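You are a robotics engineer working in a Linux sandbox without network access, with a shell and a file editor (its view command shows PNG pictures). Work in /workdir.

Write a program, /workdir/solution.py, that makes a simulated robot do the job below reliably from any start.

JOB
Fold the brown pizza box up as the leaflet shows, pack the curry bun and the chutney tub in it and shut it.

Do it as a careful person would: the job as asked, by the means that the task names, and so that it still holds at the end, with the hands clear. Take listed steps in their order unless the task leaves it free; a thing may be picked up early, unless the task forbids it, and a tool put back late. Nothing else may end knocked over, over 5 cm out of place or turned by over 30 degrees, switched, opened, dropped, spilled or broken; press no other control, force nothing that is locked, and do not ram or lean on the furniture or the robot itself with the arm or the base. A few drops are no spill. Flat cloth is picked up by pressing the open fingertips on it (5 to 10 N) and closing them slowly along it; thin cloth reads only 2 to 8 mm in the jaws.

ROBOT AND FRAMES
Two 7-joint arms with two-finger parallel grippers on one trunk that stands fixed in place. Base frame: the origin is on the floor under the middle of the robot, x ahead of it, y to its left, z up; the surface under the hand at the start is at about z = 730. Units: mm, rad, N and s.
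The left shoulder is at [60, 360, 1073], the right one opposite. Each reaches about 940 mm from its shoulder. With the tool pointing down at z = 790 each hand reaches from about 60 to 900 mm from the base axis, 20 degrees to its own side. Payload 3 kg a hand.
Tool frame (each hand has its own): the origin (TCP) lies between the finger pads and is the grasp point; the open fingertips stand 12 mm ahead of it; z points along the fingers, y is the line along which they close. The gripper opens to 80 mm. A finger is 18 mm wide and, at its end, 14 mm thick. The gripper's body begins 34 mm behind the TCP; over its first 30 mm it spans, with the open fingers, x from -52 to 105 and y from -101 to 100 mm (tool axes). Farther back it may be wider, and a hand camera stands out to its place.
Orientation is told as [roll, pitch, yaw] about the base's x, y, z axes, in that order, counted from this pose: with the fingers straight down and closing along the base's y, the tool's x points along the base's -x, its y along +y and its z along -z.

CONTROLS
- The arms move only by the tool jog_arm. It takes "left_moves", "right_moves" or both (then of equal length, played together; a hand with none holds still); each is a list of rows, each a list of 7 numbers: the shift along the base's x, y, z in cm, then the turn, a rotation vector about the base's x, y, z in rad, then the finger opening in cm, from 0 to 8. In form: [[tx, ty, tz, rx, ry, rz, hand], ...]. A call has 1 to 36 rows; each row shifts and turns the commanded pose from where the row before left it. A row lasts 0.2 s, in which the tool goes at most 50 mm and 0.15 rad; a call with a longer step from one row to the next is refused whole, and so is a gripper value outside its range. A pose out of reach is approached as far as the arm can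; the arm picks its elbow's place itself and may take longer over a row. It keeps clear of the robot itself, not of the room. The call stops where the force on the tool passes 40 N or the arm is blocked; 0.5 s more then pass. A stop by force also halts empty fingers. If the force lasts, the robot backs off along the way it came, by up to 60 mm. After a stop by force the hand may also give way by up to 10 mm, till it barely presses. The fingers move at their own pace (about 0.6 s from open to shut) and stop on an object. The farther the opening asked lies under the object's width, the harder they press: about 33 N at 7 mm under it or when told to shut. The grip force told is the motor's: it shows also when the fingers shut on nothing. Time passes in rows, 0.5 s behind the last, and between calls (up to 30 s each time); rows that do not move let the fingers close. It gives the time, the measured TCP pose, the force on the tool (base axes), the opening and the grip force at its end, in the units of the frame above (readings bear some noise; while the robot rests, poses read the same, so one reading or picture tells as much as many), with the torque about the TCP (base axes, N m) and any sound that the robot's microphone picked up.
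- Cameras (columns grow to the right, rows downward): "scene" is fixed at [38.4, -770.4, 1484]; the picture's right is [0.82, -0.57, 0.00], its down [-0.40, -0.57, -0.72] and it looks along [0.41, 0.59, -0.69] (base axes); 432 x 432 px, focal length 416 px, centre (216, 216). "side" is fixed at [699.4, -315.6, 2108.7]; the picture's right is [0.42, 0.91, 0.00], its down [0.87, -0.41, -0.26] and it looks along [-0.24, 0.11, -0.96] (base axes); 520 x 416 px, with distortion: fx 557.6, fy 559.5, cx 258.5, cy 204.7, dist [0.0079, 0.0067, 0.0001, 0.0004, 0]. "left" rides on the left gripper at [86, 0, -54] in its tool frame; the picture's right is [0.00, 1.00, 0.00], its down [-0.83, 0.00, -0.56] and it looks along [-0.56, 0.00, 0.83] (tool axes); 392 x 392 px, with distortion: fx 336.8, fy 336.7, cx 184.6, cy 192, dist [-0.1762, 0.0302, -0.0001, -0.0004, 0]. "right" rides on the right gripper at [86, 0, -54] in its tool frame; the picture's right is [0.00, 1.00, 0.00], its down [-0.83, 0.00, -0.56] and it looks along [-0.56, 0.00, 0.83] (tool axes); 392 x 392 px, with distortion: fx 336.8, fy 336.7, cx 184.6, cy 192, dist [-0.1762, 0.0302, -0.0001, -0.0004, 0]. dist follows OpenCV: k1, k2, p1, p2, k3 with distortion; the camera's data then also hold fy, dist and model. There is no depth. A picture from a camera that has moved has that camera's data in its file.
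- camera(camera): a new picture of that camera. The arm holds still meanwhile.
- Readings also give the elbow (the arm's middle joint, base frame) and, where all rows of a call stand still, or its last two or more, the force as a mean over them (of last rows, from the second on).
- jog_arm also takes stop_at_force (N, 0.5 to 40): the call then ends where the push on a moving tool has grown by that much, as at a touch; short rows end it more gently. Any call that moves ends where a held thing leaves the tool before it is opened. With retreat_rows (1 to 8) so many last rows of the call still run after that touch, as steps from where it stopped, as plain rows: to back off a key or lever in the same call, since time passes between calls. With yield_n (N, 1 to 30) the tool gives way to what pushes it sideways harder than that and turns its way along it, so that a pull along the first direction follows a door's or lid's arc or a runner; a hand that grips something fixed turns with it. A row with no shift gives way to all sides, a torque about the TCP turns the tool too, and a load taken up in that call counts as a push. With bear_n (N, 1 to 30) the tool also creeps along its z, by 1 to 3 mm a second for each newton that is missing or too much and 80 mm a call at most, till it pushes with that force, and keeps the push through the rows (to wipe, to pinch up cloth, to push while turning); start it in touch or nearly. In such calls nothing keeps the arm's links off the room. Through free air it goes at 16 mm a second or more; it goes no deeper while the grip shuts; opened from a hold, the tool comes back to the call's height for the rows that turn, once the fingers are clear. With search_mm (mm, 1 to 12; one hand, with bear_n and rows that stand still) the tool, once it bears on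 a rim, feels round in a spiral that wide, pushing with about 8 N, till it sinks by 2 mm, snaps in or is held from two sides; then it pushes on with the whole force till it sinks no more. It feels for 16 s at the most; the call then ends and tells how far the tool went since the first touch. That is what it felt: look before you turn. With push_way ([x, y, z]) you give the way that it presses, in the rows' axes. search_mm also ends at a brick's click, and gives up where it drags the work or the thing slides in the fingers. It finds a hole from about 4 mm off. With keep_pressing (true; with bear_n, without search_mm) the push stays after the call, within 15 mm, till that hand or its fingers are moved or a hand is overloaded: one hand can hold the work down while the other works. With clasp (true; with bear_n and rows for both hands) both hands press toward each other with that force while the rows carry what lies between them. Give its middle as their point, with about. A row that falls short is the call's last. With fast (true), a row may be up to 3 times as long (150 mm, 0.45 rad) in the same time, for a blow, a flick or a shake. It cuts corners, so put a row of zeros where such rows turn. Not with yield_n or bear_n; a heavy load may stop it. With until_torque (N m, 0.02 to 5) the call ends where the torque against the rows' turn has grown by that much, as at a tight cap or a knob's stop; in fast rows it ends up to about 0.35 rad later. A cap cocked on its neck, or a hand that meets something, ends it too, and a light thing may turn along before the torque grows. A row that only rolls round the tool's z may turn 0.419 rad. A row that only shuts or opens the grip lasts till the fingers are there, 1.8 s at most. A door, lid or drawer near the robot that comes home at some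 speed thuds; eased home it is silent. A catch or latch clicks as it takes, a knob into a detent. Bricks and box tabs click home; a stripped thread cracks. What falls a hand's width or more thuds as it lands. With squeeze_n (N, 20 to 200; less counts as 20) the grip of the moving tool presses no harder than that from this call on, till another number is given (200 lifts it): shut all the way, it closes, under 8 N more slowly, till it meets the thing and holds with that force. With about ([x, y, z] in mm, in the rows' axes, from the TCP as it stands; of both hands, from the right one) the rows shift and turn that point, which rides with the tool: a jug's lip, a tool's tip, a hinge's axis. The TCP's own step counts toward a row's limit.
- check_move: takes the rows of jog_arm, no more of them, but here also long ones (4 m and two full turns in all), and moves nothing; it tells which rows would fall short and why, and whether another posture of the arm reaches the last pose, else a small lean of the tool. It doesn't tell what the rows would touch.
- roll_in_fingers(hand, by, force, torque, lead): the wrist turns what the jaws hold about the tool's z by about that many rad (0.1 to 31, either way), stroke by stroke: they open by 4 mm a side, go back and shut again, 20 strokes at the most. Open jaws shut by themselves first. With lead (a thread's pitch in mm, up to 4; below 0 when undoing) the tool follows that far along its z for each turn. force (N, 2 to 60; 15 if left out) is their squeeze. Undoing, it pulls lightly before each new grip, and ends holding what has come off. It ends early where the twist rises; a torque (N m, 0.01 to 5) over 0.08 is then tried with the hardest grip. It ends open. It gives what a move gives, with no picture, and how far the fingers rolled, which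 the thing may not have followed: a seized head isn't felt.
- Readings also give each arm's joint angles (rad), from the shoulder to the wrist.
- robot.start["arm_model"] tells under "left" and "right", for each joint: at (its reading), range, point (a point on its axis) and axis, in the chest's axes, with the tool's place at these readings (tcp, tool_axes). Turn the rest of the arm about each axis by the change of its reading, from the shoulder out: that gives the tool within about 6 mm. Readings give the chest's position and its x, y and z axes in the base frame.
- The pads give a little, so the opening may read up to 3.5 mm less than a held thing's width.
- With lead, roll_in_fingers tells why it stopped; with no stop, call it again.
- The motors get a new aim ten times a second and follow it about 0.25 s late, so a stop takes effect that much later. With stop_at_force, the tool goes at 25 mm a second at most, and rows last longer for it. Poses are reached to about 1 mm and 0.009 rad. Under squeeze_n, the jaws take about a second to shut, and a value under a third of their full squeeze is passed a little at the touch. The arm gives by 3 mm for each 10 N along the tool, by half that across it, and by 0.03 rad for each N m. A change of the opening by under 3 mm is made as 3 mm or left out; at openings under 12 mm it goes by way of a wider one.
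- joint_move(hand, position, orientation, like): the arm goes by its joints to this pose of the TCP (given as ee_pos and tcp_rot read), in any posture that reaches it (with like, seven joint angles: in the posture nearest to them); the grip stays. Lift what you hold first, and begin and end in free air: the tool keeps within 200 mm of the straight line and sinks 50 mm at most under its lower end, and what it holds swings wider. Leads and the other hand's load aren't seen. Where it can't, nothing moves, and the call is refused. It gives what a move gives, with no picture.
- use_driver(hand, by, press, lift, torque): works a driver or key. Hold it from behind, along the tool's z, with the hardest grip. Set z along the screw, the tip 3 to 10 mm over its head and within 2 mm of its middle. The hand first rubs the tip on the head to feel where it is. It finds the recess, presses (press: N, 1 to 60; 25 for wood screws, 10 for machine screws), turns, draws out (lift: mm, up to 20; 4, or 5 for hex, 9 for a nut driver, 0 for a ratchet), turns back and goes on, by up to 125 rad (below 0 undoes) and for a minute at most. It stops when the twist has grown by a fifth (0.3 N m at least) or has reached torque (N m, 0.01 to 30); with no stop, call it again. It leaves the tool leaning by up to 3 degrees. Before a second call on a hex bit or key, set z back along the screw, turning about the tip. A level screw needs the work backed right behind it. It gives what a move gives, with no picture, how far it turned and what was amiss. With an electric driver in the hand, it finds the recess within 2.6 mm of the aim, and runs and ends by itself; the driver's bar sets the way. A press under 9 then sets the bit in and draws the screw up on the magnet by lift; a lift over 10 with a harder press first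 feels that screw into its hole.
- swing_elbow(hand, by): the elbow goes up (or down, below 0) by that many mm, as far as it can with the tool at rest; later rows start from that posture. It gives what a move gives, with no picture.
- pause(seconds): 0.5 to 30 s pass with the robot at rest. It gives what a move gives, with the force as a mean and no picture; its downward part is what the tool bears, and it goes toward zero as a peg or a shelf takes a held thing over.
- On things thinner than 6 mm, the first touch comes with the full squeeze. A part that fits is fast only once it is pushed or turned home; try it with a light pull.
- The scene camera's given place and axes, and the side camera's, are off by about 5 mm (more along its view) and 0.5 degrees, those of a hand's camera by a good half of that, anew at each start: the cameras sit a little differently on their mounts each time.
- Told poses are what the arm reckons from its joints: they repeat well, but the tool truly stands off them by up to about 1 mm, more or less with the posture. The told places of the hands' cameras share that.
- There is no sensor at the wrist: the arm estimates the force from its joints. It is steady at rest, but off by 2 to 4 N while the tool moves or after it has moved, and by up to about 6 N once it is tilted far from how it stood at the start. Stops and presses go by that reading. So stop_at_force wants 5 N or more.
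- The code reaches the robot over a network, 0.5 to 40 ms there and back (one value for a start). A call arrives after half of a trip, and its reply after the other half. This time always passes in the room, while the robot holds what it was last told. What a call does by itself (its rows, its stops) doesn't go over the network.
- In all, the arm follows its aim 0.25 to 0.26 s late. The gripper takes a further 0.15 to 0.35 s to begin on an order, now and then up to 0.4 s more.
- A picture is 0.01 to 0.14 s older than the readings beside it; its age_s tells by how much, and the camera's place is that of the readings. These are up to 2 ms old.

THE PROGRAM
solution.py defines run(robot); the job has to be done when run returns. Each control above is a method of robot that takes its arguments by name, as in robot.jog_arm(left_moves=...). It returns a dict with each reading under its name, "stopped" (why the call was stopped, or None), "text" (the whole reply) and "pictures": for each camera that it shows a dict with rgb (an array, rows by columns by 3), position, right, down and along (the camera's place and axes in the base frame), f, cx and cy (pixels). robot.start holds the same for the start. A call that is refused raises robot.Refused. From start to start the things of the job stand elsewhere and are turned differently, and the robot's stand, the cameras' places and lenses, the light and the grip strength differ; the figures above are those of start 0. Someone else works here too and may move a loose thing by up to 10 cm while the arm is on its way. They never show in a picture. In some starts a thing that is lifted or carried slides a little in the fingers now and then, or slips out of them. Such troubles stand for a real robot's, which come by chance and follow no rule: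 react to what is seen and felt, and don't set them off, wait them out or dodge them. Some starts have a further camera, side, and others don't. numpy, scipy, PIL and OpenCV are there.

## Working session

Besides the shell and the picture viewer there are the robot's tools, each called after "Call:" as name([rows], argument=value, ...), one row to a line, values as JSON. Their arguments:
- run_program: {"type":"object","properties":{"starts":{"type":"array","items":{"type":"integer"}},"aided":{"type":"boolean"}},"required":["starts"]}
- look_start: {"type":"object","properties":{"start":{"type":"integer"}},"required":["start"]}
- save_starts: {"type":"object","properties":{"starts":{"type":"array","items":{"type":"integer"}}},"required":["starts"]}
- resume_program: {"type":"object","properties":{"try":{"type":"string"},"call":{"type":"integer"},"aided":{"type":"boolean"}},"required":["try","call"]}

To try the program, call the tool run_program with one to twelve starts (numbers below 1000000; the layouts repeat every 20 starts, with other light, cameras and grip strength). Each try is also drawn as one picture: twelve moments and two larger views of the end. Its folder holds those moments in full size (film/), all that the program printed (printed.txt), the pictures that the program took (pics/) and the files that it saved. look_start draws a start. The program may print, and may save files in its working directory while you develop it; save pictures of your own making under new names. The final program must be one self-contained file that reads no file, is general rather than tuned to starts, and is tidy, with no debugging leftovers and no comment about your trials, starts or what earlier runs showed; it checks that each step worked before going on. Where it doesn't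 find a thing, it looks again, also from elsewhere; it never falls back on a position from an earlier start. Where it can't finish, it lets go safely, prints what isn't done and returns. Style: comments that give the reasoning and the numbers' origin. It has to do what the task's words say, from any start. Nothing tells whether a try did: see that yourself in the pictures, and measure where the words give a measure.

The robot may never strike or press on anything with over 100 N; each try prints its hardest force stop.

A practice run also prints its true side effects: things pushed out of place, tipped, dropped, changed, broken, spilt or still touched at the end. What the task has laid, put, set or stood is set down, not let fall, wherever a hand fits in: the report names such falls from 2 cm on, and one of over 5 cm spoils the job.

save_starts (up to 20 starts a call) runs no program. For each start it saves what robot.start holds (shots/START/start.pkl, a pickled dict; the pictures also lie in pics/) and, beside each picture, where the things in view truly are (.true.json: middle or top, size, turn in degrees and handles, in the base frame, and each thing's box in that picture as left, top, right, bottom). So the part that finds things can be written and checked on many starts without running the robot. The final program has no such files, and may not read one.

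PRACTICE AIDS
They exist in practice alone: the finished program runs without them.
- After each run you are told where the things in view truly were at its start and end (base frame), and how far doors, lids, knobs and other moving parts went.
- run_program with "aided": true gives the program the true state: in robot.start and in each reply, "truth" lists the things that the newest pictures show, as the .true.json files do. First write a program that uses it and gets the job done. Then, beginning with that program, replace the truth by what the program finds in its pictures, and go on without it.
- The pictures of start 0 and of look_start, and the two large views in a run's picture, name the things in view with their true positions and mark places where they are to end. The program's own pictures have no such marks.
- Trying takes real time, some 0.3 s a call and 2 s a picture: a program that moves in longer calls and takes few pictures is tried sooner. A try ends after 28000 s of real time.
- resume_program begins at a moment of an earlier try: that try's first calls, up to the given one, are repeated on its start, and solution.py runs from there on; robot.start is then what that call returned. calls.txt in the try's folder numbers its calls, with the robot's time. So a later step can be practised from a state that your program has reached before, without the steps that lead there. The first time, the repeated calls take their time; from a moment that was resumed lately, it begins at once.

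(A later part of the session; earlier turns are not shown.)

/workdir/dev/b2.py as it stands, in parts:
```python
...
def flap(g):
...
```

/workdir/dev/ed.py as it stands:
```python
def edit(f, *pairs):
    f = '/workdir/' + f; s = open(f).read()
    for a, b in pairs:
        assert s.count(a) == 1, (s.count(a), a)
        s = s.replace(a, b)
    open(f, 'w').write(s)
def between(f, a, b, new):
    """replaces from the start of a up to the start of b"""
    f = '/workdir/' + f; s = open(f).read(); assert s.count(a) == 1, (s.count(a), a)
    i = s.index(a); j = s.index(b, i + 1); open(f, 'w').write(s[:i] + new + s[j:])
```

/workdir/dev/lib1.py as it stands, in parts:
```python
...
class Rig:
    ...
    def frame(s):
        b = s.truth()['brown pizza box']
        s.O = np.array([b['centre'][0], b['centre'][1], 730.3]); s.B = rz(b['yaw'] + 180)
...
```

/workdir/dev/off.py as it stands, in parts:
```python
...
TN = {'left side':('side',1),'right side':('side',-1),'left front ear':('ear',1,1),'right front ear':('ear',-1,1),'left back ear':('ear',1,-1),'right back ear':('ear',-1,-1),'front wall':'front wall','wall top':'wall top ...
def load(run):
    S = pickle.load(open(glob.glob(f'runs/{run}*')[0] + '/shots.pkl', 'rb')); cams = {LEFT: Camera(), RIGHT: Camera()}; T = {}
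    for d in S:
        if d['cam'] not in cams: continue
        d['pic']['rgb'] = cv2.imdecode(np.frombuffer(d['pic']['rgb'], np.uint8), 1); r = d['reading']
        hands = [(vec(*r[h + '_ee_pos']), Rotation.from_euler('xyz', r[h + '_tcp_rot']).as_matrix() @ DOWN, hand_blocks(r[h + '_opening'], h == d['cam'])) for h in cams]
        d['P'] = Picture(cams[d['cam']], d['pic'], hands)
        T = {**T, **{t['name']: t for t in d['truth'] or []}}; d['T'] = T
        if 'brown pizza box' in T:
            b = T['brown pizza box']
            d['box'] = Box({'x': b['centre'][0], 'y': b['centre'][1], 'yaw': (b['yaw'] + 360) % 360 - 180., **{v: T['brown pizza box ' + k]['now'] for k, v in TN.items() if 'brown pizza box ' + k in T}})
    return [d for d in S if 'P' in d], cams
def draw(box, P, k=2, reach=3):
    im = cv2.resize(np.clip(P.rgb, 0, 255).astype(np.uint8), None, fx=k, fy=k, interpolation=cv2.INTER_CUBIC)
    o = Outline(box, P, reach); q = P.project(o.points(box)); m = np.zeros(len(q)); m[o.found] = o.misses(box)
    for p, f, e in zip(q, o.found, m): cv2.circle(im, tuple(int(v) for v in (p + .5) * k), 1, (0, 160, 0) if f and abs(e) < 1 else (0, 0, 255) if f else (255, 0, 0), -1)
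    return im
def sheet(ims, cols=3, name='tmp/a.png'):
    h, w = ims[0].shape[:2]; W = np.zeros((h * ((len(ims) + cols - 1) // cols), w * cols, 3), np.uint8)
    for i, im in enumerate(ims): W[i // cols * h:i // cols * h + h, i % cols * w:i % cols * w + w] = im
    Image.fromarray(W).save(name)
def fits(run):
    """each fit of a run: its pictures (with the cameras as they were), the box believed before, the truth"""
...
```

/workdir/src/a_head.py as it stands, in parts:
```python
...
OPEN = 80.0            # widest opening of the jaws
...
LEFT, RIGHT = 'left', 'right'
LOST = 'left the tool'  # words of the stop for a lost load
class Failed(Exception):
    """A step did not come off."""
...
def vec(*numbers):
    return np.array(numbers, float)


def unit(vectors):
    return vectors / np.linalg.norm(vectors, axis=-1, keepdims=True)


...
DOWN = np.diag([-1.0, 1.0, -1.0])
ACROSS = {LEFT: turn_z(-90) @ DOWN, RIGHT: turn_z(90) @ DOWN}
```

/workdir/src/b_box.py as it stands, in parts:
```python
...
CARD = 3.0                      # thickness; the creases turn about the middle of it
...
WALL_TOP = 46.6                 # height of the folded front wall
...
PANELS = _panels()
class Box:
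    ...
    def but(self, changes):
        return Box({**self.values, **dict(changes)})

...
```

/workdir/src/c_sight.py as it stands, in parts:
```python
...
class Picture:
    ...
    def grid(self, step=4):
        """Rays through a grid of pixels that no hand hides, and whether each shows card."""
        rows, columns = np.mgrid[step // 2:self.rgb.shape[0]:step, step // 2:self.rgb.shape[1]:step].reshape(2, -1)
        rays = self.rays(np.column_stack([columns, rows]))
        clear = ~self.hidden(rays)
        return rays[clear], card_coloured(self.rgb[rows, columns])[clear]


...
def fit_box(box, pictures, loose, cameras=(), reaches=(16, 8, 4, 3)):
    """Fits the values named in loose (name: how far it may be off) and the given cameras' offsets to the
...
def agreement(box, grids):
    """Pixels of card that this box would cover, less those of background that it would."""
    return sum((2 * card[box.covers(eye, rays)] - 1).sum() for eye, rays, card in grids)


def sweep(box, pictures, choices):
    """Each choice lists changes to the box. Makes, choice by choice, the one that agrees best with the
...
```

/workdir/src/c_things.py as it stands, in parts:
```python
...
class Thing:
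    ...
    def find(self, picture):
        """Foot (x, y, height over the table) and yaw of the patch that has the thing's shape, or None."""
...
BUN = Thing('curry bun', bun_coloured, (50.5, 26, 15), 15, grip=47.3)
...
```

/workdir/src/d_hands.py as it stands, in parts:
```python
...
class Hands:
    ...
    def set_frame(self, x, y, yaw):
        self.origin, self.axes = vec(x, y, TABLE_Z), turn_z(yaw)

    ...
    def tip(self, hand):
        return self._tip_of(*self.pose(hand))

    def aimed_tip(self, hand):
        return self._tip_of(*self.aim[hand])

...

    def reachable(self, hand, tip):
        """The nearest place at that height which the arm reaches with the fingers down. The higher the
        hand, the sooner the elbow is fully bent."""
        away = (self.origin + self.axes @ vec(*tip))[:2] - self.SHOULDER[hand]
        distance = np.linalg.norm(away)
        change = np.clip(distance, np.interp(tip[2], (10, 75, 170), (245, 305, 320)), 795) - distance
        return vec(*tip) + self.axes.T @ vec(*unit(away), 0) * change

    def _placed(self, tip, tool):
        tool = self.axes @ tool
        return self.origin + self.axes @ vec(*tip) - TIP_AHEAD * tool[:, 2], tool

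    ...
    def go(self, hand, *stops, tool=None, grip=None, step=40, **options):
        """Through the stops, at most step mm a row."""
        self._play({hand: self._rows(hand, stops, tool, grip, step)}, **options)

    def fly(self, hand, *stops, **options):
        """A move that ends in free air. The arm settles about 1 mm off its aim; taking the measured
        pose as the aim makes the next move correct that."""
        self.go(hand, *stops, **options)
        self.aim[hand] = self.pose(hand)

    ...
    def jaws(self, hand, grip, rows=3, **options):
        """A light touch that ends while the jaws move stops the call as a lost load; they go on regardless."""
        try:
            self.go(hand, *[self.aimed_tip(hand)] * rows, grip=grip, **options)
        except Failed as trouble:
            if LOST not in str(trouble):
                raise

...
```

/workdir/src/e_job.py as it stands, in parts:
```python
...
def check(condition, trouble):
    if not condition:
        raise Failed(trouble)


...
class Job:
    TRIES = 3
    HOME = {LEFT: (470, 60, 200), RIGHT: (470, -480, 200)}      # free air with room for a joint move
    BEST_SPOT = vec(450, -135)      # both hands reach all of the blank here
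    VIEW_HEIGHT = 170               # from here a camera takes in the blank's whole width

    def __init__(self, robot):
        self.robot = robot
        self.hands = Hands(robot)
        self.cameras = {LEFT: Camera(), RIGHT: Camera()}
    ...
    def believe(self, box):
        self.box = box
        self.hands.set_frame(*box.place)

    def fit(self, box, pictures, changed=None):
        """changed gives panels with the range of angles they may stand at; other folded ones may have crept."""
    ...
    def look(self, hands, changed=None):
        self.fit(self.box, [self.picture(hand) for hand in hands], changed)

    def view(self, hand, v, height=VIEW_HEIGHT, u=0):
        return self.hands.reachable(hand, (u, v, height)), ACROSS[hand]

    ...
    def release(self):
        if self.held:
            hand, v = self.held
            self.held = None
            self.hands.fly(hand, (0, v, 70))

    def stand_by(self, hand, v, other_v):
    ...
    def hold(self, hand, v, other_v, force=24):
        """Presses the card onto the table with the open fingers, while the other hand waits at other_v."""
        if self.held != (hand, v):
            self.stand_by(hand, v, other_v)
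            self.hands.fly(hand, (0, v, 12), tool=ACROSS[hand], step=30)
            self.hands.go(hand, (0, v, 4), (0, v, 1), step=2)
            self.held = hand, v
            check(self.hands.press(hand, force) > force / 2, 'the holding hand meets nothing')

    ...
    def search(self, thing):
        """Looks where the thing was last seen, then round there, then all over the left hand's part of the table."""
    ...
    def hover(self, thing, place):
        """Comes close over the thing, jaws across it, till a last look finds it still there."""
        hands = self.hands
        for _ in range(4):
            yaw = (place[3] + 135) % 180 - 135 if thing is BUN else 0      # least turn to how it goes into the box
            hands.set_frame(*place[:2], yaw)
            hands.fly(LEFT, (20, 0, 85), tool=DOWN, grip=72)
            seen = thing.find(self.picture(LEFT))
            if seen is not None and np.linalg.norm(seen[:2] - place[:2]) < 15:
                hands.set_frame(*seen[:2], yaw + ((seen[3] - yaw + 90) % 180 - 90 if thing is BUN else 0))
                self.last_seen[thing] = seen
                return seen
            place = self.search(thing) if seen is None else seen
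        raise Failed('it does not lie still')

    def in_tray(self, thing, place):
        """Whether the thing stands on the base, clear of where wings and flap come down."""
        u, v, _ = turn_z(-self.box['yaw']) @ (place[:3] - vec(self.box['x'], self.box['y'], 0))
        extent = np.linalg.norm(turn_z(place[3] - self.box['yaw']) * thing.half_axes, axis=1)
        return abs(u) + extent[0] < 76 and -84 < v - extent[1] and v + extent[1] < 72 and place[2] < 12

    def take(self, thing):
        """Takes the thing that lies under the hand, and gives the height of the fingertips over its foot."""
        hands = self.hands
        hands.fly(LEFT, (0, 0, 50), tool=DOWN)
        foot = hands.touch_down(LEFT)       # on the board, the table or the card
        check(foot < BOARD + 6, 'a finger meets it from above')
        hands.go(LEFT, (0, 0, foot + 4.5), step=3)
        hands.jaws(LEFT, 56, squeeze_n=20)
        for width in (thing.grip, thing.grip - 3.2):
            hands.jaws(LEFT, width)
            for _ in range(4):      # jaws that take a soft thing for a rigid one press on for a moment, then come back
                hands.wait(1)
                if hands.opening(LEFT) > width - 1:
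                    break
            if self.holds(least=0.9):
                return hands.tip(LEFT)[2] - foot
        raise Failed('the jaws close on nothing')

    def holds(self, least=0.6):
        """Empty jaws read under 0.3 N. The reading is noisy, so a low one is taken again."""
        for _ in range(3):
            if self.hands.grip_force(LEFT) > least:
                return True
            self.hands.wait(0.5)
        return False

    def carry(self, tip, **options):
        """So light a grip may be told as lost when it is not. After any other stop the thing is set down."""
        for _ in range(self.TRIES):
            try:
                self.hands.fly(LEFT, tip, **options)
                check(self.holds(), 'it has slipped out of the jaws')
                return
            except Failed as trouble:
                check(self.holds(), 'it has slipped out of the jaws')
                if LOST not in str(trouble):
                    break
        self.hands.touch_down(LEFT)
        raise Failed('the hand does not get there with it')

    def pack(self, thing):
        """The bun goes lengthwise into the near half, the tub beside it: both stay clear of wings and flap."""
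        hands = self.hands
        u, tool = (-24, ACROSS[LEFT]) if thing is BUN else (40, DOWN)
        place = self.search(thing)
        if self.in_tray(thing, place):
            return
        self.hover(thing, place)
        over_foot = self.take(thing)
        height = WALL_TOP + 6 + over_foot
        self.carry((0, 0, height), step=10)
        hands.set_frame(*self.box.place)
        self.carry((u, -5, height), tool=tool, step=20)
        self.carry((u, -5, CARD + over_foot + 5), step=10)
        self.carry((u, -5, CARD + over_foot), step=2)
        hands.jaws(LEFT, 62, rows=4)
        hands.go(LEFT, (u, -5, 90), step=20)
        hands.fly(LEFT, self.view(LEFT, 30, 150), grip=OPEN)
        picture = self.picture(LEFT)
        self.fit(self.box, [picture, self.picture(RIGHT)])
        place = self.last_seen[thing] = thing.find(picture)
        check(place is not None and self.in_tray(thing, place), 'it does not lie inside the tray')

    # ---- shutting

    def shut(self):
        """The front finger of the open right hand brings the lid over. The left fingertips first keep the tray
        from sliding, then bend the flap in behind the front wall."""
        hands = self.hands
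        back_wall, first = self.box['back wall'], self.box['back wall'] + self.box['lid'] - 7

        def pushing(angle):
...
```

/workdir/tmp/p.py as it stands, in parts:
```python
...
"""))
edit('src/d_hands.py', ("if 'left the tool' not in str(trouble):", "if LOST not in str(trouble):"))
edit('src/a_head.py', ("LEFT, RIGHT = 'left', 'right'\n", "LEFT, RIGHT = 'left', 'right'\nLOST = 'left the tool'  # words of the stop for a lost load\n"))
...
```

```bash
cd /workdir; cat > tmp/t9.py <<'EOF'
exec(open('dev/off.py').read())
F = fits('075_start13'); f = [x for x in F if x['changed']][0]
P = f['P']; box = f['box']; W = ('wing', 1)
grids = [(p.view()[0], *p.grid()) for p in P]
print([(a, agreement(box.but({W: a}), grids)) for a in range(0, 50, 4)])
ims = []
for a in (0, 12, 24):
    b, s = fit_box(box.but({W: a}), P, {'x': 6, 'y': 6, 'yaw': 2, W: 10}); print(a, b[W], s, b.place - f['true'].place, agreement(b, grids)); ims.append(draw(b, P[0], 1.5))
sheet(ims)
EOF
python3 tmp/t9.py
```

```text
[(0, np.int64(3085)), (4, np.int64(3081)), (8, np.int64(3077)), (12, np.int64(3073)), (16, np.int64(3074)), (20, np.int64(3072)), (24, np.int64(3071)), (28, np.int64(3071)), (32, np.int64(3071)), (36, np.int64(3072)), (40, np.int64(3076)), (44, np.int64(3078)), (48, np.int64(3083))]
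0 36.97005269446401 0.8148148148148148 [-2.06  0.32  0.47] 3257
12 37.394370775480226 0.8189300411522634 [-2.    0.32  0.47] 3258
24 37.70645500189254 0.823045267489712 [-1.95  0.31  0.47] 3256
```

View /workdir/tmp/a.png

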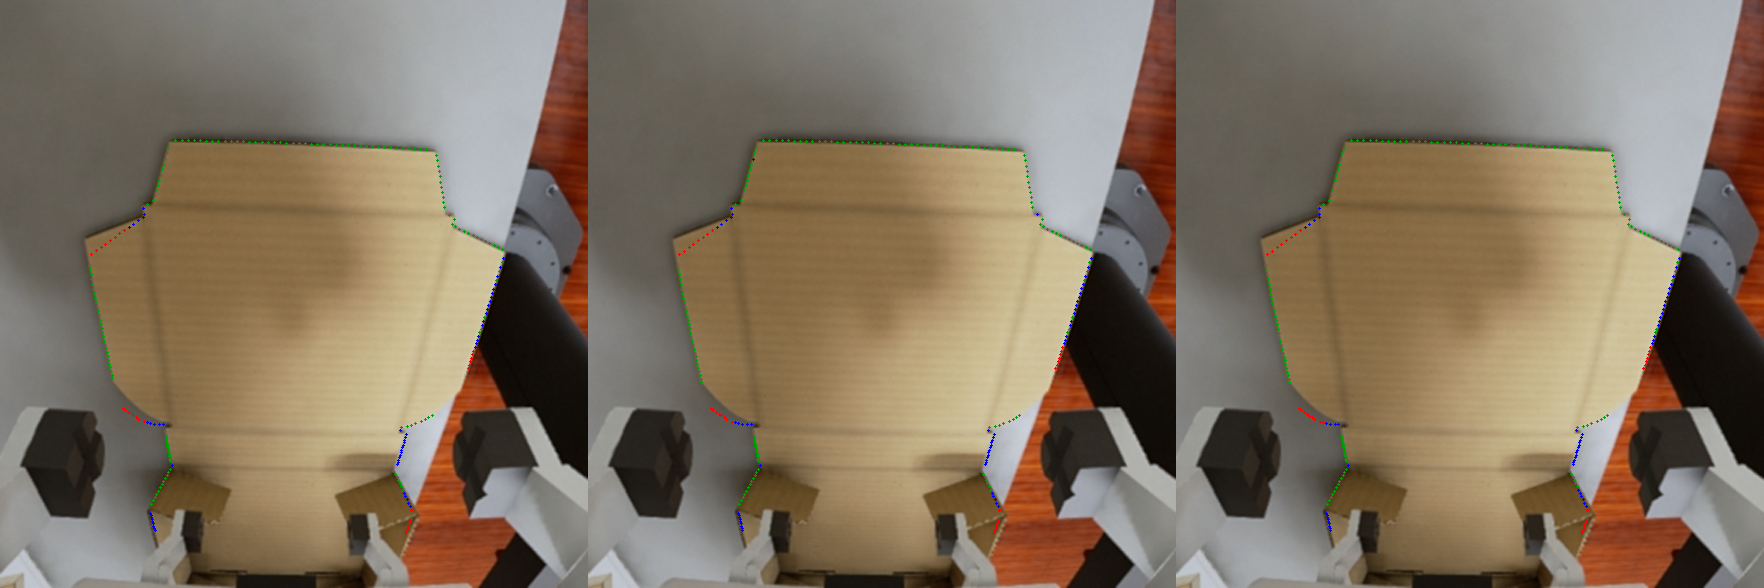

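```bash
cd /workdir; cat > tmp/t9.py <<'EOF'
exec(open('dev/off.py').read())
import time
from multiprocessing import Pool
def choices(changed): return [[{name: angle} for angle in range(low, high + 1, 4)] for name, (low, high) in changed.items()]
PL = {'x': 6, 'y': 6, 'yaw': 2}
def old(box, P, changed):
    box = sweep(box, P, choices(changed))
    loose = {name: 10 if name in changed else 3 for name in PANELS if name in changed or box[name]}
    return fit_box(box, P, {**PL, **loose})
def new(box, P, changed):
    box = sweep(box, P, choices(changed))
    box = fit_box(box, P, PL, reaches=(16, 8))[0]
    box = sweep(box, P, choices(changed))
    loose = {name: 10 if name in changed else 3 for name in PANELS if name in changed or box[name]}
    return fit_box(box, P, {**PL, **loose}, reaches=(8, 4, 3))
def new2(box, P, changed):
    box = sweep(box, P, choices(changed))
    box = fit_box(box, P, PL, reaches=(16, 8))[0]
    box = sweep(box, P, choices(changed))
    loose = {name: 10 if name in changed else 3 for name in PANELS if name in changed or box[name]}
    return fit_box(box, P, {**PL, **loose}, reaches=(12, 8, 4, 3))
def do(run):
    out = []
    for f in fits(run):
        T = f['true']
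        if T is None: continue
        row = []
        for m in (old, new, new2):
            b, s = m(f['box'], f['P'], f['changed']); d = b.place - T.place
            row.append((np.linalg.norm(d[:2]), abs(d[2]), max([abs(b[k] - T[k]) for k in f['changed']], default=0), s))
        out.append((run, f['n'], list(f['changed']), np.array(row)))
    return out
if __name__ == '__main__':
    R = sum(Pool(4).map(do, ['057_start0', '057_start4', '059_start4', '062_start1/', '062_start10', '062_start13', '062_start6', '073_start13', '074_start13', '075_start13']), [])
    A = np.array([r[3] for r in R]); print(len(A)); print(A.mean(0)); print(np.percentile(A, 90, axis=0))
    for r in R:
        if np.ptp(r[3][:, 2]) > 5 or np.ptp(r[3][:, 0]) > 2.5: print(r[0], r[1], r[2], r[3].round(1).tolist())
EOF
nproc; time python3 tmp/t9.py
```

```text
2multiprocessing.pool.RemoteTraceback: 
"""
Traceback (most recent call last):
  File "/workdir/tmp/t9.py", line 24, in do
    for f in fits(run):
             ~~~~^^^^^
  File "<string>", line 31, in fits
  File "<string>", line 9, in load
NotADirectoryError: [Errno 20] Not a directory: 'runs/062_start1/state_move_the_tray_within_reach.pkl/shots.pkl'
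"""

The above exception was the direct cause of the following exception:

Traceback (most recent call last):
  File "/workdir/tmp/t9.py", line 34, in <module>
    R = sum(Pool(4).map(do, ['057_start0', '057_start4', '059_start4', '062_start1/', '062_start10', '062_start13', '062_start6', '073_start13', '074_start13', '075_start13']), [])
            ~~~~~~~~~~~^^^^^^^^^^^^^^^^^^^^^^^^^^^^^^^^^^^^^^^^^^^^^^^^^^^^^^^^^^^^^^^^^^^^^^^^^^^^^^^^^^^^^^^^^^^^^^^^^^^^^^^^^^^^^^^^^^^^^^^^^^^^^^^^^^^^^^^^^^^^^^^^^^^^^^^^
NotADirectoryError: [Errno 20] Not a directory: 'runs/062_start1/state_move_the_tray_within_reach.pkl/shots.pkl'

real	1m18.127s
user	2m29.517s
sys	0m1.179s
```

```bash
cd /workdir; python3 - <<'EOF'
s=open('dev/off.py').read()
s=s.replace("def load(run):","def rundir(run): return f'runs/{run}' if os.path.isdir(f'runs/{run}') else sorted(glob.glob(f'runs/{run}*'))[0]\ndef load(run):").replace("glob.glob(f'runs/{run}*')[0] +","rundir(run) +")
open('dev/off.py','w').write(s)
s=open('mk').read()
s=s.replace("""d = glob.glob(f"runs/{o['run']}*")[0];""","""d = sorted(glob.glob(f"runs/{o['run']}*"))[0];""")
open('mk','w').write(s)
EOF
sed -i "s#062_start1/#062_start1#; s/Pool(4)/Pool(2)/" tmp/t9.py; time OMP_NUM_THREADS=1 python3 tmp/t9.py
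```

```text
multiprocessing.pool.RemoteTraceback: 
"""
Traceback (most recent call last):
  File "/workdir/tmp/t9.py", line 29, in do
    b, s = m(f['box'], f['P'], f['changed']); d = b.place - T.place
           ~^^^^^^^^^^^^^^^^^^^^^^^^^^^^^^^^
  File "/workdir/tmp/t9.py", line 7, in old
    box = sweep(box, P, choices(changed))
                        ~~~~~~~^^^^^^^^^
  File "/workdir/tmp/t9.py", line 4, in choices
    def choices(changed): return [[{name: angle} for angle in range(low, high + 1, 4)] for name, (low, high) in changed.items()]
                                                                                                                ^^^^^^^^^^^^^
AttributeError: 'tuple' object has no attribute 'items'
"""

The above exception was the direct cause of the following exception:

Traceback (most recent call last):
  File "/workdir/tmp/t9.py", line 34, in <module>
    R = sum(Pool(2).map(do, ['057_start0', '057_start4', '059_start4', '062_start1', '062_start10', '062_start13', '062_start6', '073_start13', '074_start13', '075_start13']), [])
            ~~~~~~~~~~~^^^^^^^^^^^^^^^^^^^^^^^^^^^^^^^^^^^^^^^^^^^^^^^^^^^^^^^^^^^^^^^^^^^^^^^^^^^^^^^^^^^^^^^^^^^^^^^^^^^^^^^^^^^^^^^^^^^^^^^^^^^^^^^^^^^^^^^^^^^^^^^^^^^^^^^
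AttributeError: 'tuple' object has no attribute 'items'

real	1m49.735s
user	3m4.993s
sys	0m0.737s
```

```bash
cd /workdir; sed -i "s/'057_start0', '057_start4', '059_start4', //; s/        if T is None: continue/        if T is None or not isinstance(f['changed'], dict): continue/" tmp/t9.py; time OMP_NUM_THREADS=1 python3 tmp/t9.py
```

```text
140
[[1.74 0.29 2.38 0.9 ]
 [1.71 0.29 1.82 0.9 ]
 [1.76 0.29 1.82 0.9 ]]
[[2.76 0.54 4.2  0.98]
 [2.79 0.53 3.86 0.99]
 [2.8  0.54 3.93 0.98]]
062_start1 88 [('ear', 1, -1), ('ear', -1, -1)] [[0.5, 0.3, 10.6, 0.9], [0.4, 0.2, 21.1, 1.0], [0.4, 0.2, 21.0, 1.0]]
062_start13 103 [('ear', 1, -1), ('ear', -1, -1)] [[1.2, 0.1, 22.9, 0.8], [1.1, 0.1, 12.1, 0.7], [1.1, 0.1, 12.1, 0.7]]
062_start6 27 [('side', -1)] [[2.0, 0.3, 46.5, 0.9], [1.9, 0.3, 1.5, 1.0], [1.9, 0.3, 1.5, 1.0]]
073_start13 408 [] [[9.2, 0.1, 0.0, 0.7], [6.3, 0.0, 0.0, 0.7], [9.2, 0.1, 0.0, 0.7]]
075_start13 200 [('wing', 1)] [[2.4, 0.5, 35.7, 0.8], [2.0, 0.5, 2.1, 0.9], [2.0, 0.5, 2.1, 0.9]]
real	1m31.536s
user	2m52.417s
sys	0m0.543s
```

```bash
cd /workdir; cat > tmp/e1.py <<'EOF'
import sys; sys.path.insert(0,'dev')
from ed import *
between('src/e_job.py', "    def fit(self, box, pictures, changed=None):", "    def look(self, hands", '''    def fit(self, box, pictures, changed=None):
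        """changed gives panels with the range of angles they may stand at; other folded ones may have crept.
        The place is fitted first, or a small shift of the box is taken for a large turn of a panel."""
        changed = changed or {}
        choices = [[{name: angle} for angle in range(low, high + 1, 4)] for name, (low, high) in changed.items()]
        loose = {'x': 6, 'y': 6, 'yaw': 2}
        box, _ = fit_box(sweep(box, pictures, choices), pictures, loose, reaches=(16, 8))
        loose.update({name: 10 if name in changed else 3 for name in PANELS if name in changed or box[name]})
        box, share = fit_box(sweep(box, pictures, choices), pictures, loose, reaches=(8, 4, 3))
        check(share > 0.35, 'the box is not seen where it was')
        self.believe(box)

''')
EOF
python3 tmp/e1.py; ./lg 062_start10 . 220 | cut -c1-220 | head -90
```

```text
== find the blank t=0 elbows [array([ 130.,  324., 1390.]), array([  46., -358., 1399.])]
[1] fly_both L(429.1 300.3 319.6) F(0 -3 2) R(429.6 -90.1 319.3) F(0 0 -2) box<353 -227 731 3/0> bun<443 68 757 -122/0> tub<349 126 756 -122/0> board<409 89 736 -122/0> leaf<675 -271 863 -92/0>
[4] fly_both L(430.1 59.3 320.9) F(3 -2 2) R(429.7 -370.6 320.2) F(-2 -1 -0)
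[7] take_posture R(470.2 -479.5 199.8) F(-0 -2 -3)
[8] take_posture L(470.0 60.4 200.1) F(-0 -2 1)
[9] fly_both L(-0.6 110.3 170.1) F(0 1 1) R(19.9 -131.3 170.6) F(1 -2 -2)
[12] fly_both L(0.7 149.8 100.2) F(0 -1 2) R(0.8 -241.0 98.8) F(-0 -2 -1)
    fit 0.96 err(-0.8 -1.6 0.4)
    spots [ 400. -240.] [ 400. -140.] edge 230.0 {'curry bun': array([443.6,  62.2,  10.9, 147.8]), 'chutney tub': array([344.2, 130.2,  13.5, 102.1])} [array([-2.9,  3.3,  3.5,  0.1, -0.2, -0.2]), array([ 2.7, -2.2,  0.
== fold the near side up t=16 elbows [array([ 263.,  282., 1316.]), array([  37., -528., 1352.])]
[15] fly_both L(-0.0 129.6 170.2) F(1 -1 -0) R(1.9 -53.6 90.0) F(0 -0 -1)
    fit 0.90 0.2s err(-1.3 -1.7 0.4)
[18] hold R(0.2 -55.3 12.4) F(-1 -0 -2)
[19] hold R(0.2 -55.0 3.1) F(-6 -2 24)
[20] hold R(0.3 -55.0 3.0) F(-6 -2 28)
[21] pry L(-6.5 125.1 163.7) F(-1 -1 1) R(0.3 -55.0 3.0) F(-6 -2 27) SHORT row 1 (row 1: the arm would meet the other arm; short by 15.0 mm and 0.0 rad)
!! fold the near side up Failed('left hand out of reach, approached as far as the arm can: row 1 (row 1: the arm would meet the other arm; short by 15.0 mm and 0.0 rad)')
[22] let_go L(-6.3 125.2 163.7) F(-1 -1 1) R(0.3 -55.0 3.0) F(-6 -2 28)
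[23] let_go L(-6.3 125.2 163.7) F(-1 -1 1) R(0.3 -55.0 3.0) F(-6 -2 28)
[24] let_go R(0.3 -55.0 3.0) F(-6 -2 27)
[25] let_go R(5.0 -53.6 100.8) F(0 -1 -2)
[26] go_home R(370.4 -280.0 230.1) F(-0 -1 -2)
[27] take_posture R(470.2 -480.0 200.2) F(-0 1 -2)
[28] go_home L(339.4 -103.9 229.2) F(1 -0 1)
[29] take_posture L(470.0 59.9 200.3) F(-1 -2 1)
[30] fly_both L(0.1 150.3 239.4) F(-0 -0 1) R(0.4 -229.8 239.6) F(-1 -2 -4)
    fit 0.92 0.2s err(-0.7 -1.1 0.3)
[33] fly_both L(-0.5 129.0 170.3) F(1 -2 2) R(0.9 -55.3 91.0) F(-1 -1 -1)
    fit 0.74 0.2s err(-0.8 -2.7 0.3)
[36] hold R(1.1 -53.8 11.5) F(1 0 -2)
[37] hold R(-1.3 -55.4 3.0) F(-2 -6 24)
[38] hold R(-1.3 -55.4 3.0) F(-3 -5 28)
[39] pry L(-97.1 58.9 10.0) F(1 -1 2) R(-1.3 -55.3 3.0) F(-2 -5 28)
[40] pry L(-96.2 58.5 1.2) F(2 -1 3) R(-1.3 -55.3 3.0) F(-2 -5 28)
[41] pry L(-86.0 58.0 1.3) F(-15 6 8) R(0.5 -56.0 3.0) F(2 -6 27) box<355 -227 731 3/0>
[42] pry L(-74.5 58.9 28.3) F(-10 4 2) R(1.7 -56.3 3.0) F(6 -4 26) Rs=40 box<357 -228 731 2/0>
[43] pry L(-96.2 58.5 82.0) F(0 -2 1) R(1.6 -56.3 3.0) F(5 -5 26) Rs=14
[44] look_from L(-0.2 129.9 170.2) F(1 -2 2) R(1.5 -56.1 3.0) F(4 -5 27)
    fit 0.87 0.2s err(-0.5 -2.0 0.4) Rs 13/14
[46] bend L(-97.1 58.3 10.4) F(-1 -0 1) R(-1.9 -56.6 3.0) F(5 -4 26)
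[47] bend L(-33.8 57.3 33.8) F(-14 3 9) R(-1.9 -56.5 2.9) F(5 -4 26) Rs=114
[48] wait L(-33.2 57.4 33.7) F(-12 2 9) R(-1.6 -56.6 3.0) F(6 -4 26)
[49] bend L(-85.7 57.8 85.6) F(0 -0 3) R(-1.7 -56.6 3.0) F(5 -4 26) Rs=67
[50] look_from L(-79.0 130.1 169.8) F(1 1 1) R(-1.8 -56.5 3.0) F(4 -5 26)
    fit 0.97 0.2s err(1.7 -0.2 0.5) Rs 63/67
== move the blank to free room t=92 elbows [array([ 197.,  288., 1360.]), array([ 243., -479., 1316.])]
[52] release R(-2.4 -56.0 49.1) F(-1 -1 -2) SHORT row 2 (row 2: the arm would meet the robot's body; short by 21.0 mm and 0.0 rad)
!! move the blank to free room Failed("right hand out of reach, approached as far as the arm can: row 2 (row 2: the arm would meet the robot's body; short by 21.0 mm and 0.0 rad)")
[53] let_go L(-81.7 127.7 169.5) F(0 1 1)
[54] let_go L(-81.7 127.7 169.5) F(0 1 1)
[55] let_go R(-2.4 -56.3 49.1) F(-1 -1 -2)
[56] let_go R(-2.0 -56.0 80.4) F(-1 0 -2) SHORT row 3 (row 3: the arm would meet the other arm; short by 14.0 mm and 0.0 rad)
[57] go_home R(361.2 -281.7 109.9) F(-2 0 -1) SHORT row 1 (row 1: the arm would meet the other arm; short by 8.0 mm and 0.0 rad)
[58] let_go L(272.4 -103.0 169.8) F(0 -1 1)
[59] let_go L(272.4 -103.0 169.8) F(0 -1 1)
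[60] let_go R(361.6 -282.2 109.6) F(-2 -0 -0)
[61] let_go R(362.3 -282.8 109.3) F(-1 -0 0)
[62] go_home R(362.0 -282.5 112.2) F(-1 0 -1) SHORT row 1 (row 1: the arm would meet the other arm; short by 28.0 mm and 0.0 rad)
[63] let_go L(272.4 -103.0 169.8) F(0 -1 1)
[64] let_go L(272.4 -103.0 169.8) F(0 -1 1)
[65] let_go R(362.1 -282.6 112.1) F(-1 1 -1)
[66] let_go R(362.1 -282.7 112.1) F(-1 0 -1)
real time 192 s
```

```bash
cd /workdir; cat > tmp/t10.py <<'EOF'
import json, glob, numpy as np
for s in range(20):
    T = {}
    for f in glob.glob(f'shots/{s}/pics/*.true.json'):
        d = json.load(open(f)); d = d if isinstance(d, list) else d.get('things', d)
        for t in d: T[t['name']] = t
    b = T['brown pizza box']; c = np.array(b['centre'][:2]); yaw = (b['yaw'] + 360) % 360 - 180; r = np.radians(yaw)
    hold = c + -58 * np.array([-np.sin(r), np.cos(r)])
    print(s, c, yaw, 'hold dist R %.0f' % np.linalg.norm(hold - (60, -360)), {k[:6]: (T[k]['centre'][:2], T[k]['yaw']) for k in ('serving board', 'pizza box leaflet') if k in T}, 'side' if glob.glob(f'shots/{s}/pics/*side*') else '')
EOF
python3 tmp/t10.py
```

```text
0 [ 393. -231.] 3.0 hold dist R 343 {'servin': ([483.0, 142.0], 24.0), 'pizza ': ([713.0, -348.0], -89.0)} side
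1 [466. -11.] -33.0 hold dist R 480 {'servin': ([557.0, 285.0], -68.0), 'pizza ': ([742.0, -170.0], -90.0)} side
2 [ 469. -206.] 10.0 hold dist R 430 {'servin': ([472.0, 203.0], 120.0), 'pizza ': ([776.0, -152.0], -94.0)} side
3 [376. -83.] -9.0 hold dist R 377 {'servin': ([433.0, 206.0], 140.0), 'pizza ': ([676.0, -199.0], -96.0)} side
4 [ 441. -192.] -3.0 hold dist R 394 {'servin': ([628.0, 136.0], 141.0), 'pizza ': ([787.0, -308.0], -98.0)} side
5 [ 444. -151.] -18.0 hold dist R 397 {'servin': ([418.0, 125.0], 144.0), 'pizza ': ([707.0, -298.0], -89.0)} side
6 [ 565. -227.] -39.0 hold dist R 477 {'servin': ([609.0, 148.0], 1.0)} side
7 [ 524. -155.] -1.0 hold dist R 486 {'servin': ([550.0, 239.0], 77.0), 'pizza ': ([757.0, -209.0], -92.0)} side
8 [ 419. -156.] -8.0 hold dist R 380 {'servin': ([481.0, 120.0], 104.0), 'pizza ': ([738.0, -152.0], -84.0)} side
9 [ 463. -157.] -3.0 hold dist R 425 {'servin': ([485.0, 153.0], -74.0), 'pizza ': ([732.0, -244.0], -98.0)} side
10 [ 353. -227.] 3.0 hold dist R 305 {'servin': ([409.0, 89.0], -122.0), 'pizza ': ([675.0, -271.0], -92.0)} side
11 [ 431. -168.] 12.0 hold dist R 406 {'servin': ([471.0, 185.0], -77.0), 'pizza ': ([684.0, -182.0], -84.0)} side
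12 [ 425. -134.] -3.0 hold dist R 399 {'servin': ([427.0, 152.0], 112.0), 'pizza ': ([728.0, -242.0], -90.0)} side
13 [510. -41.] -37.0 hold dist R 497 {'servin': ([599.0, 238.0], -70.0), 'pizza ': ([807.0, -156.0], -87.0)} side
14 [ 469. -190.] 15.0 hold dist R 439 {'pizza ': ([748.0, -197.0], -91.0)} side
15 [ 417. -200.] 6.0 hold dist R 377 {'servin': ([372.0, 144.0], 101.0), 'pizza ': ([673.0, -322.0], -95.0)} side
16 [ 411. -132.] -10.0 hold dist R 381 {'servin': ([479.0, 147.0], -58.0), 'pizza ': ([719.0, -248.0], -93.0)} side
17 [ 453. -222.] 11.0 hold dist R 412 {'servin': ([549.0, 141.0], 145.0), 'pizza ': ([752.0, -274.0], -82.0)} side
18 [423.  32.] 2.0 hold dist R 495 {'servin': ([487.0, 310.0], 120.0), 'pizza ': ([665.0, -155.0], -92.0)} side
19 [ 424. -155.] 28.0 hold dist R 420 {'servin': ([480.0, 118.0], -110.0), 'pizza ': ([762.0, -167.0], -89.0)} side
```

```bash
cd /workdir; cat > tmp/e1.py <<'EOF'
import sys; sys.path.insert(0,'dev')
from ed import *
between('src/d_hands.py', "    def reachable(self, hand, tip):", "    def _placed(", '''    def reachable(self, hand, tip, spare=0):
        """The nearest place at that height which the arm reaches with the fingers down. The higher the
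        hand, the sooner the elbow is fully bent; with some mm to spare it is not driven toward the other arm."""
        away = (self.origin + self.axes @ vec(*tip))[:2] - self.SHOULDER[hand]
        distance = np.linalg.norm(away)
        change = np.clip(distance, np.interp(tip[2], (10, 75, 170), (245, 305, 320)) + spare, 795) - distance
        return vec(*tip) + self.axes.T @ vec(*unit(away), 0) * change

''')
edit('src/e_job.py', ("return self.hands.reachable(hand, (u, v, height)), ACROSS[hand]", "return self.hands.reachable(hand, (u, v, height), spare=30), ACROSS[hand]"),
 ("""            self.hands.fly(hand, (0, v, 70))
""", """            self.hands.fly(hand, self.hands.reachable(hand, (self.hands.aimed_tip(hand)[0], v, 70)))
"""),
 ("""            self.hands.fly(hand, (0, v, 12), tool=ACROSS[hand], step=30)
            self.hands.go(hand, (0, v, 4), (0, v, 1), step=2)
""", """            u = np.clip(self.view(hand, v, 90)[0][0], 0, 22)        # farther out where the arm is cramped
            self.hands.fly(hand, (u, v, 12), tool=ACROSS[hand], step=30)
            self.hands.go(hand, (u, v, 4), (u, v, 1), step=2)
"""),
 ("TRIES = 3", "TRIES = 4"))
between('src/e_job.py', "    def carry(self, tip, **options):", "    # ---- shutting", '''    def carry(self, tip, **options):
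        """So light a grip may be told as lost when it is not."""
        for _ in range(self.TRIES):
            try:
                self.hands.fly(LEFT, tip, **options)
                break
            except Failed as trouble:
                if LOST not in str(trouble) or not self.holds():
                    raise
        else:
            raise Failed('the hand does not get there with it')
        check(self.holds(), 'it has slipped out of the jaws')

    def bring(self, frame, spot, tool, over_foot):
        """Lifts what the hand holds well over the walls and sets its foot down on the spot."""
        height = WALL_TOP + 20 + over_foot
        self.carry((*self.hands.tip(LEFT)[:2], height), step=10)
        self.hands.set_frame(*frame)
        self.carry((*spot[:2], height), tool=tool, step=20)
        self.carry(vec(*spot) + (0, 0, over_foot + 5), step=10)
        self.carry(vec(*spot) + (0, 0, over_foot), step=2)

    def pack(self, thing):
        """The bun goes lengthwise into the near half, the tub beside it: both stay clear of wings and flap."""
        hands = self.hands
        u, tool = (-24, ACROSS[LEFT]) if thing is BUN else (40, DOWN)
        place = self.search(thing)
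        if self.in_tray(thing, place):
            return
        source = self.hover(thing, place)
        foot = self.take(thing)
        over_foot = hands.tip(LEFT)[2] - foot
        try:
            self.bring(self.box.place, (u, -5, CARD), tool, over_foot)
        except Failed:
            if self.holds():
                self.bring(source, (0, 0, foot), DOWN, over_foot)
            raise
        hands.jaws(LEFT, 62, rows=4)
        hands.go(LEFT, (u, -5, 90), step=20)
        hands.fly(LEFT, self.view(LEFT, 30, 150), grip=OPEN)
        picture = self.picture(LEFT)
        self.fit(self.box, [picture, self.picture(RIGHT)])
        place = self.last_seen[thing] = thing.find(picture)
        check(place is not None and self.in_tray(thing, place), 'it does not lie inside the tray')

''')
edit('src/e_job.py', ("""                hands.set_frame(*seen[:2], yaw + ((seen[3] - yaw + 90) % 180 - 90 if thing is BUN else 0))
                self.last_seen[thing] = seen
                return seen
""", """                frame = *seen[:2], yaw + ((seen[3] - yaw + 90) % 180 - 90 if thing is BUN else 0)
                hands.set_frame(*frame)
                self.last_seen[thing] = seen
                return frame
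"""), ('''till a last look finds it still there."""''', '''till a last look finds it still there. Gives its frame."""'''),
 ('''"""Takes the thing that lies under the hand, and gives the height of the fingertips over its foot."""''', '''"""Takes the thing that lies under the hand, and gives the height of its foot."""'''),
 ("return hands.tip(LEFT)[2] - foot\n        raise", "return foot\n        raise"))
EOF
python3 tmp/e1.py; ./mk trust=0
```

```text
(no output)
```

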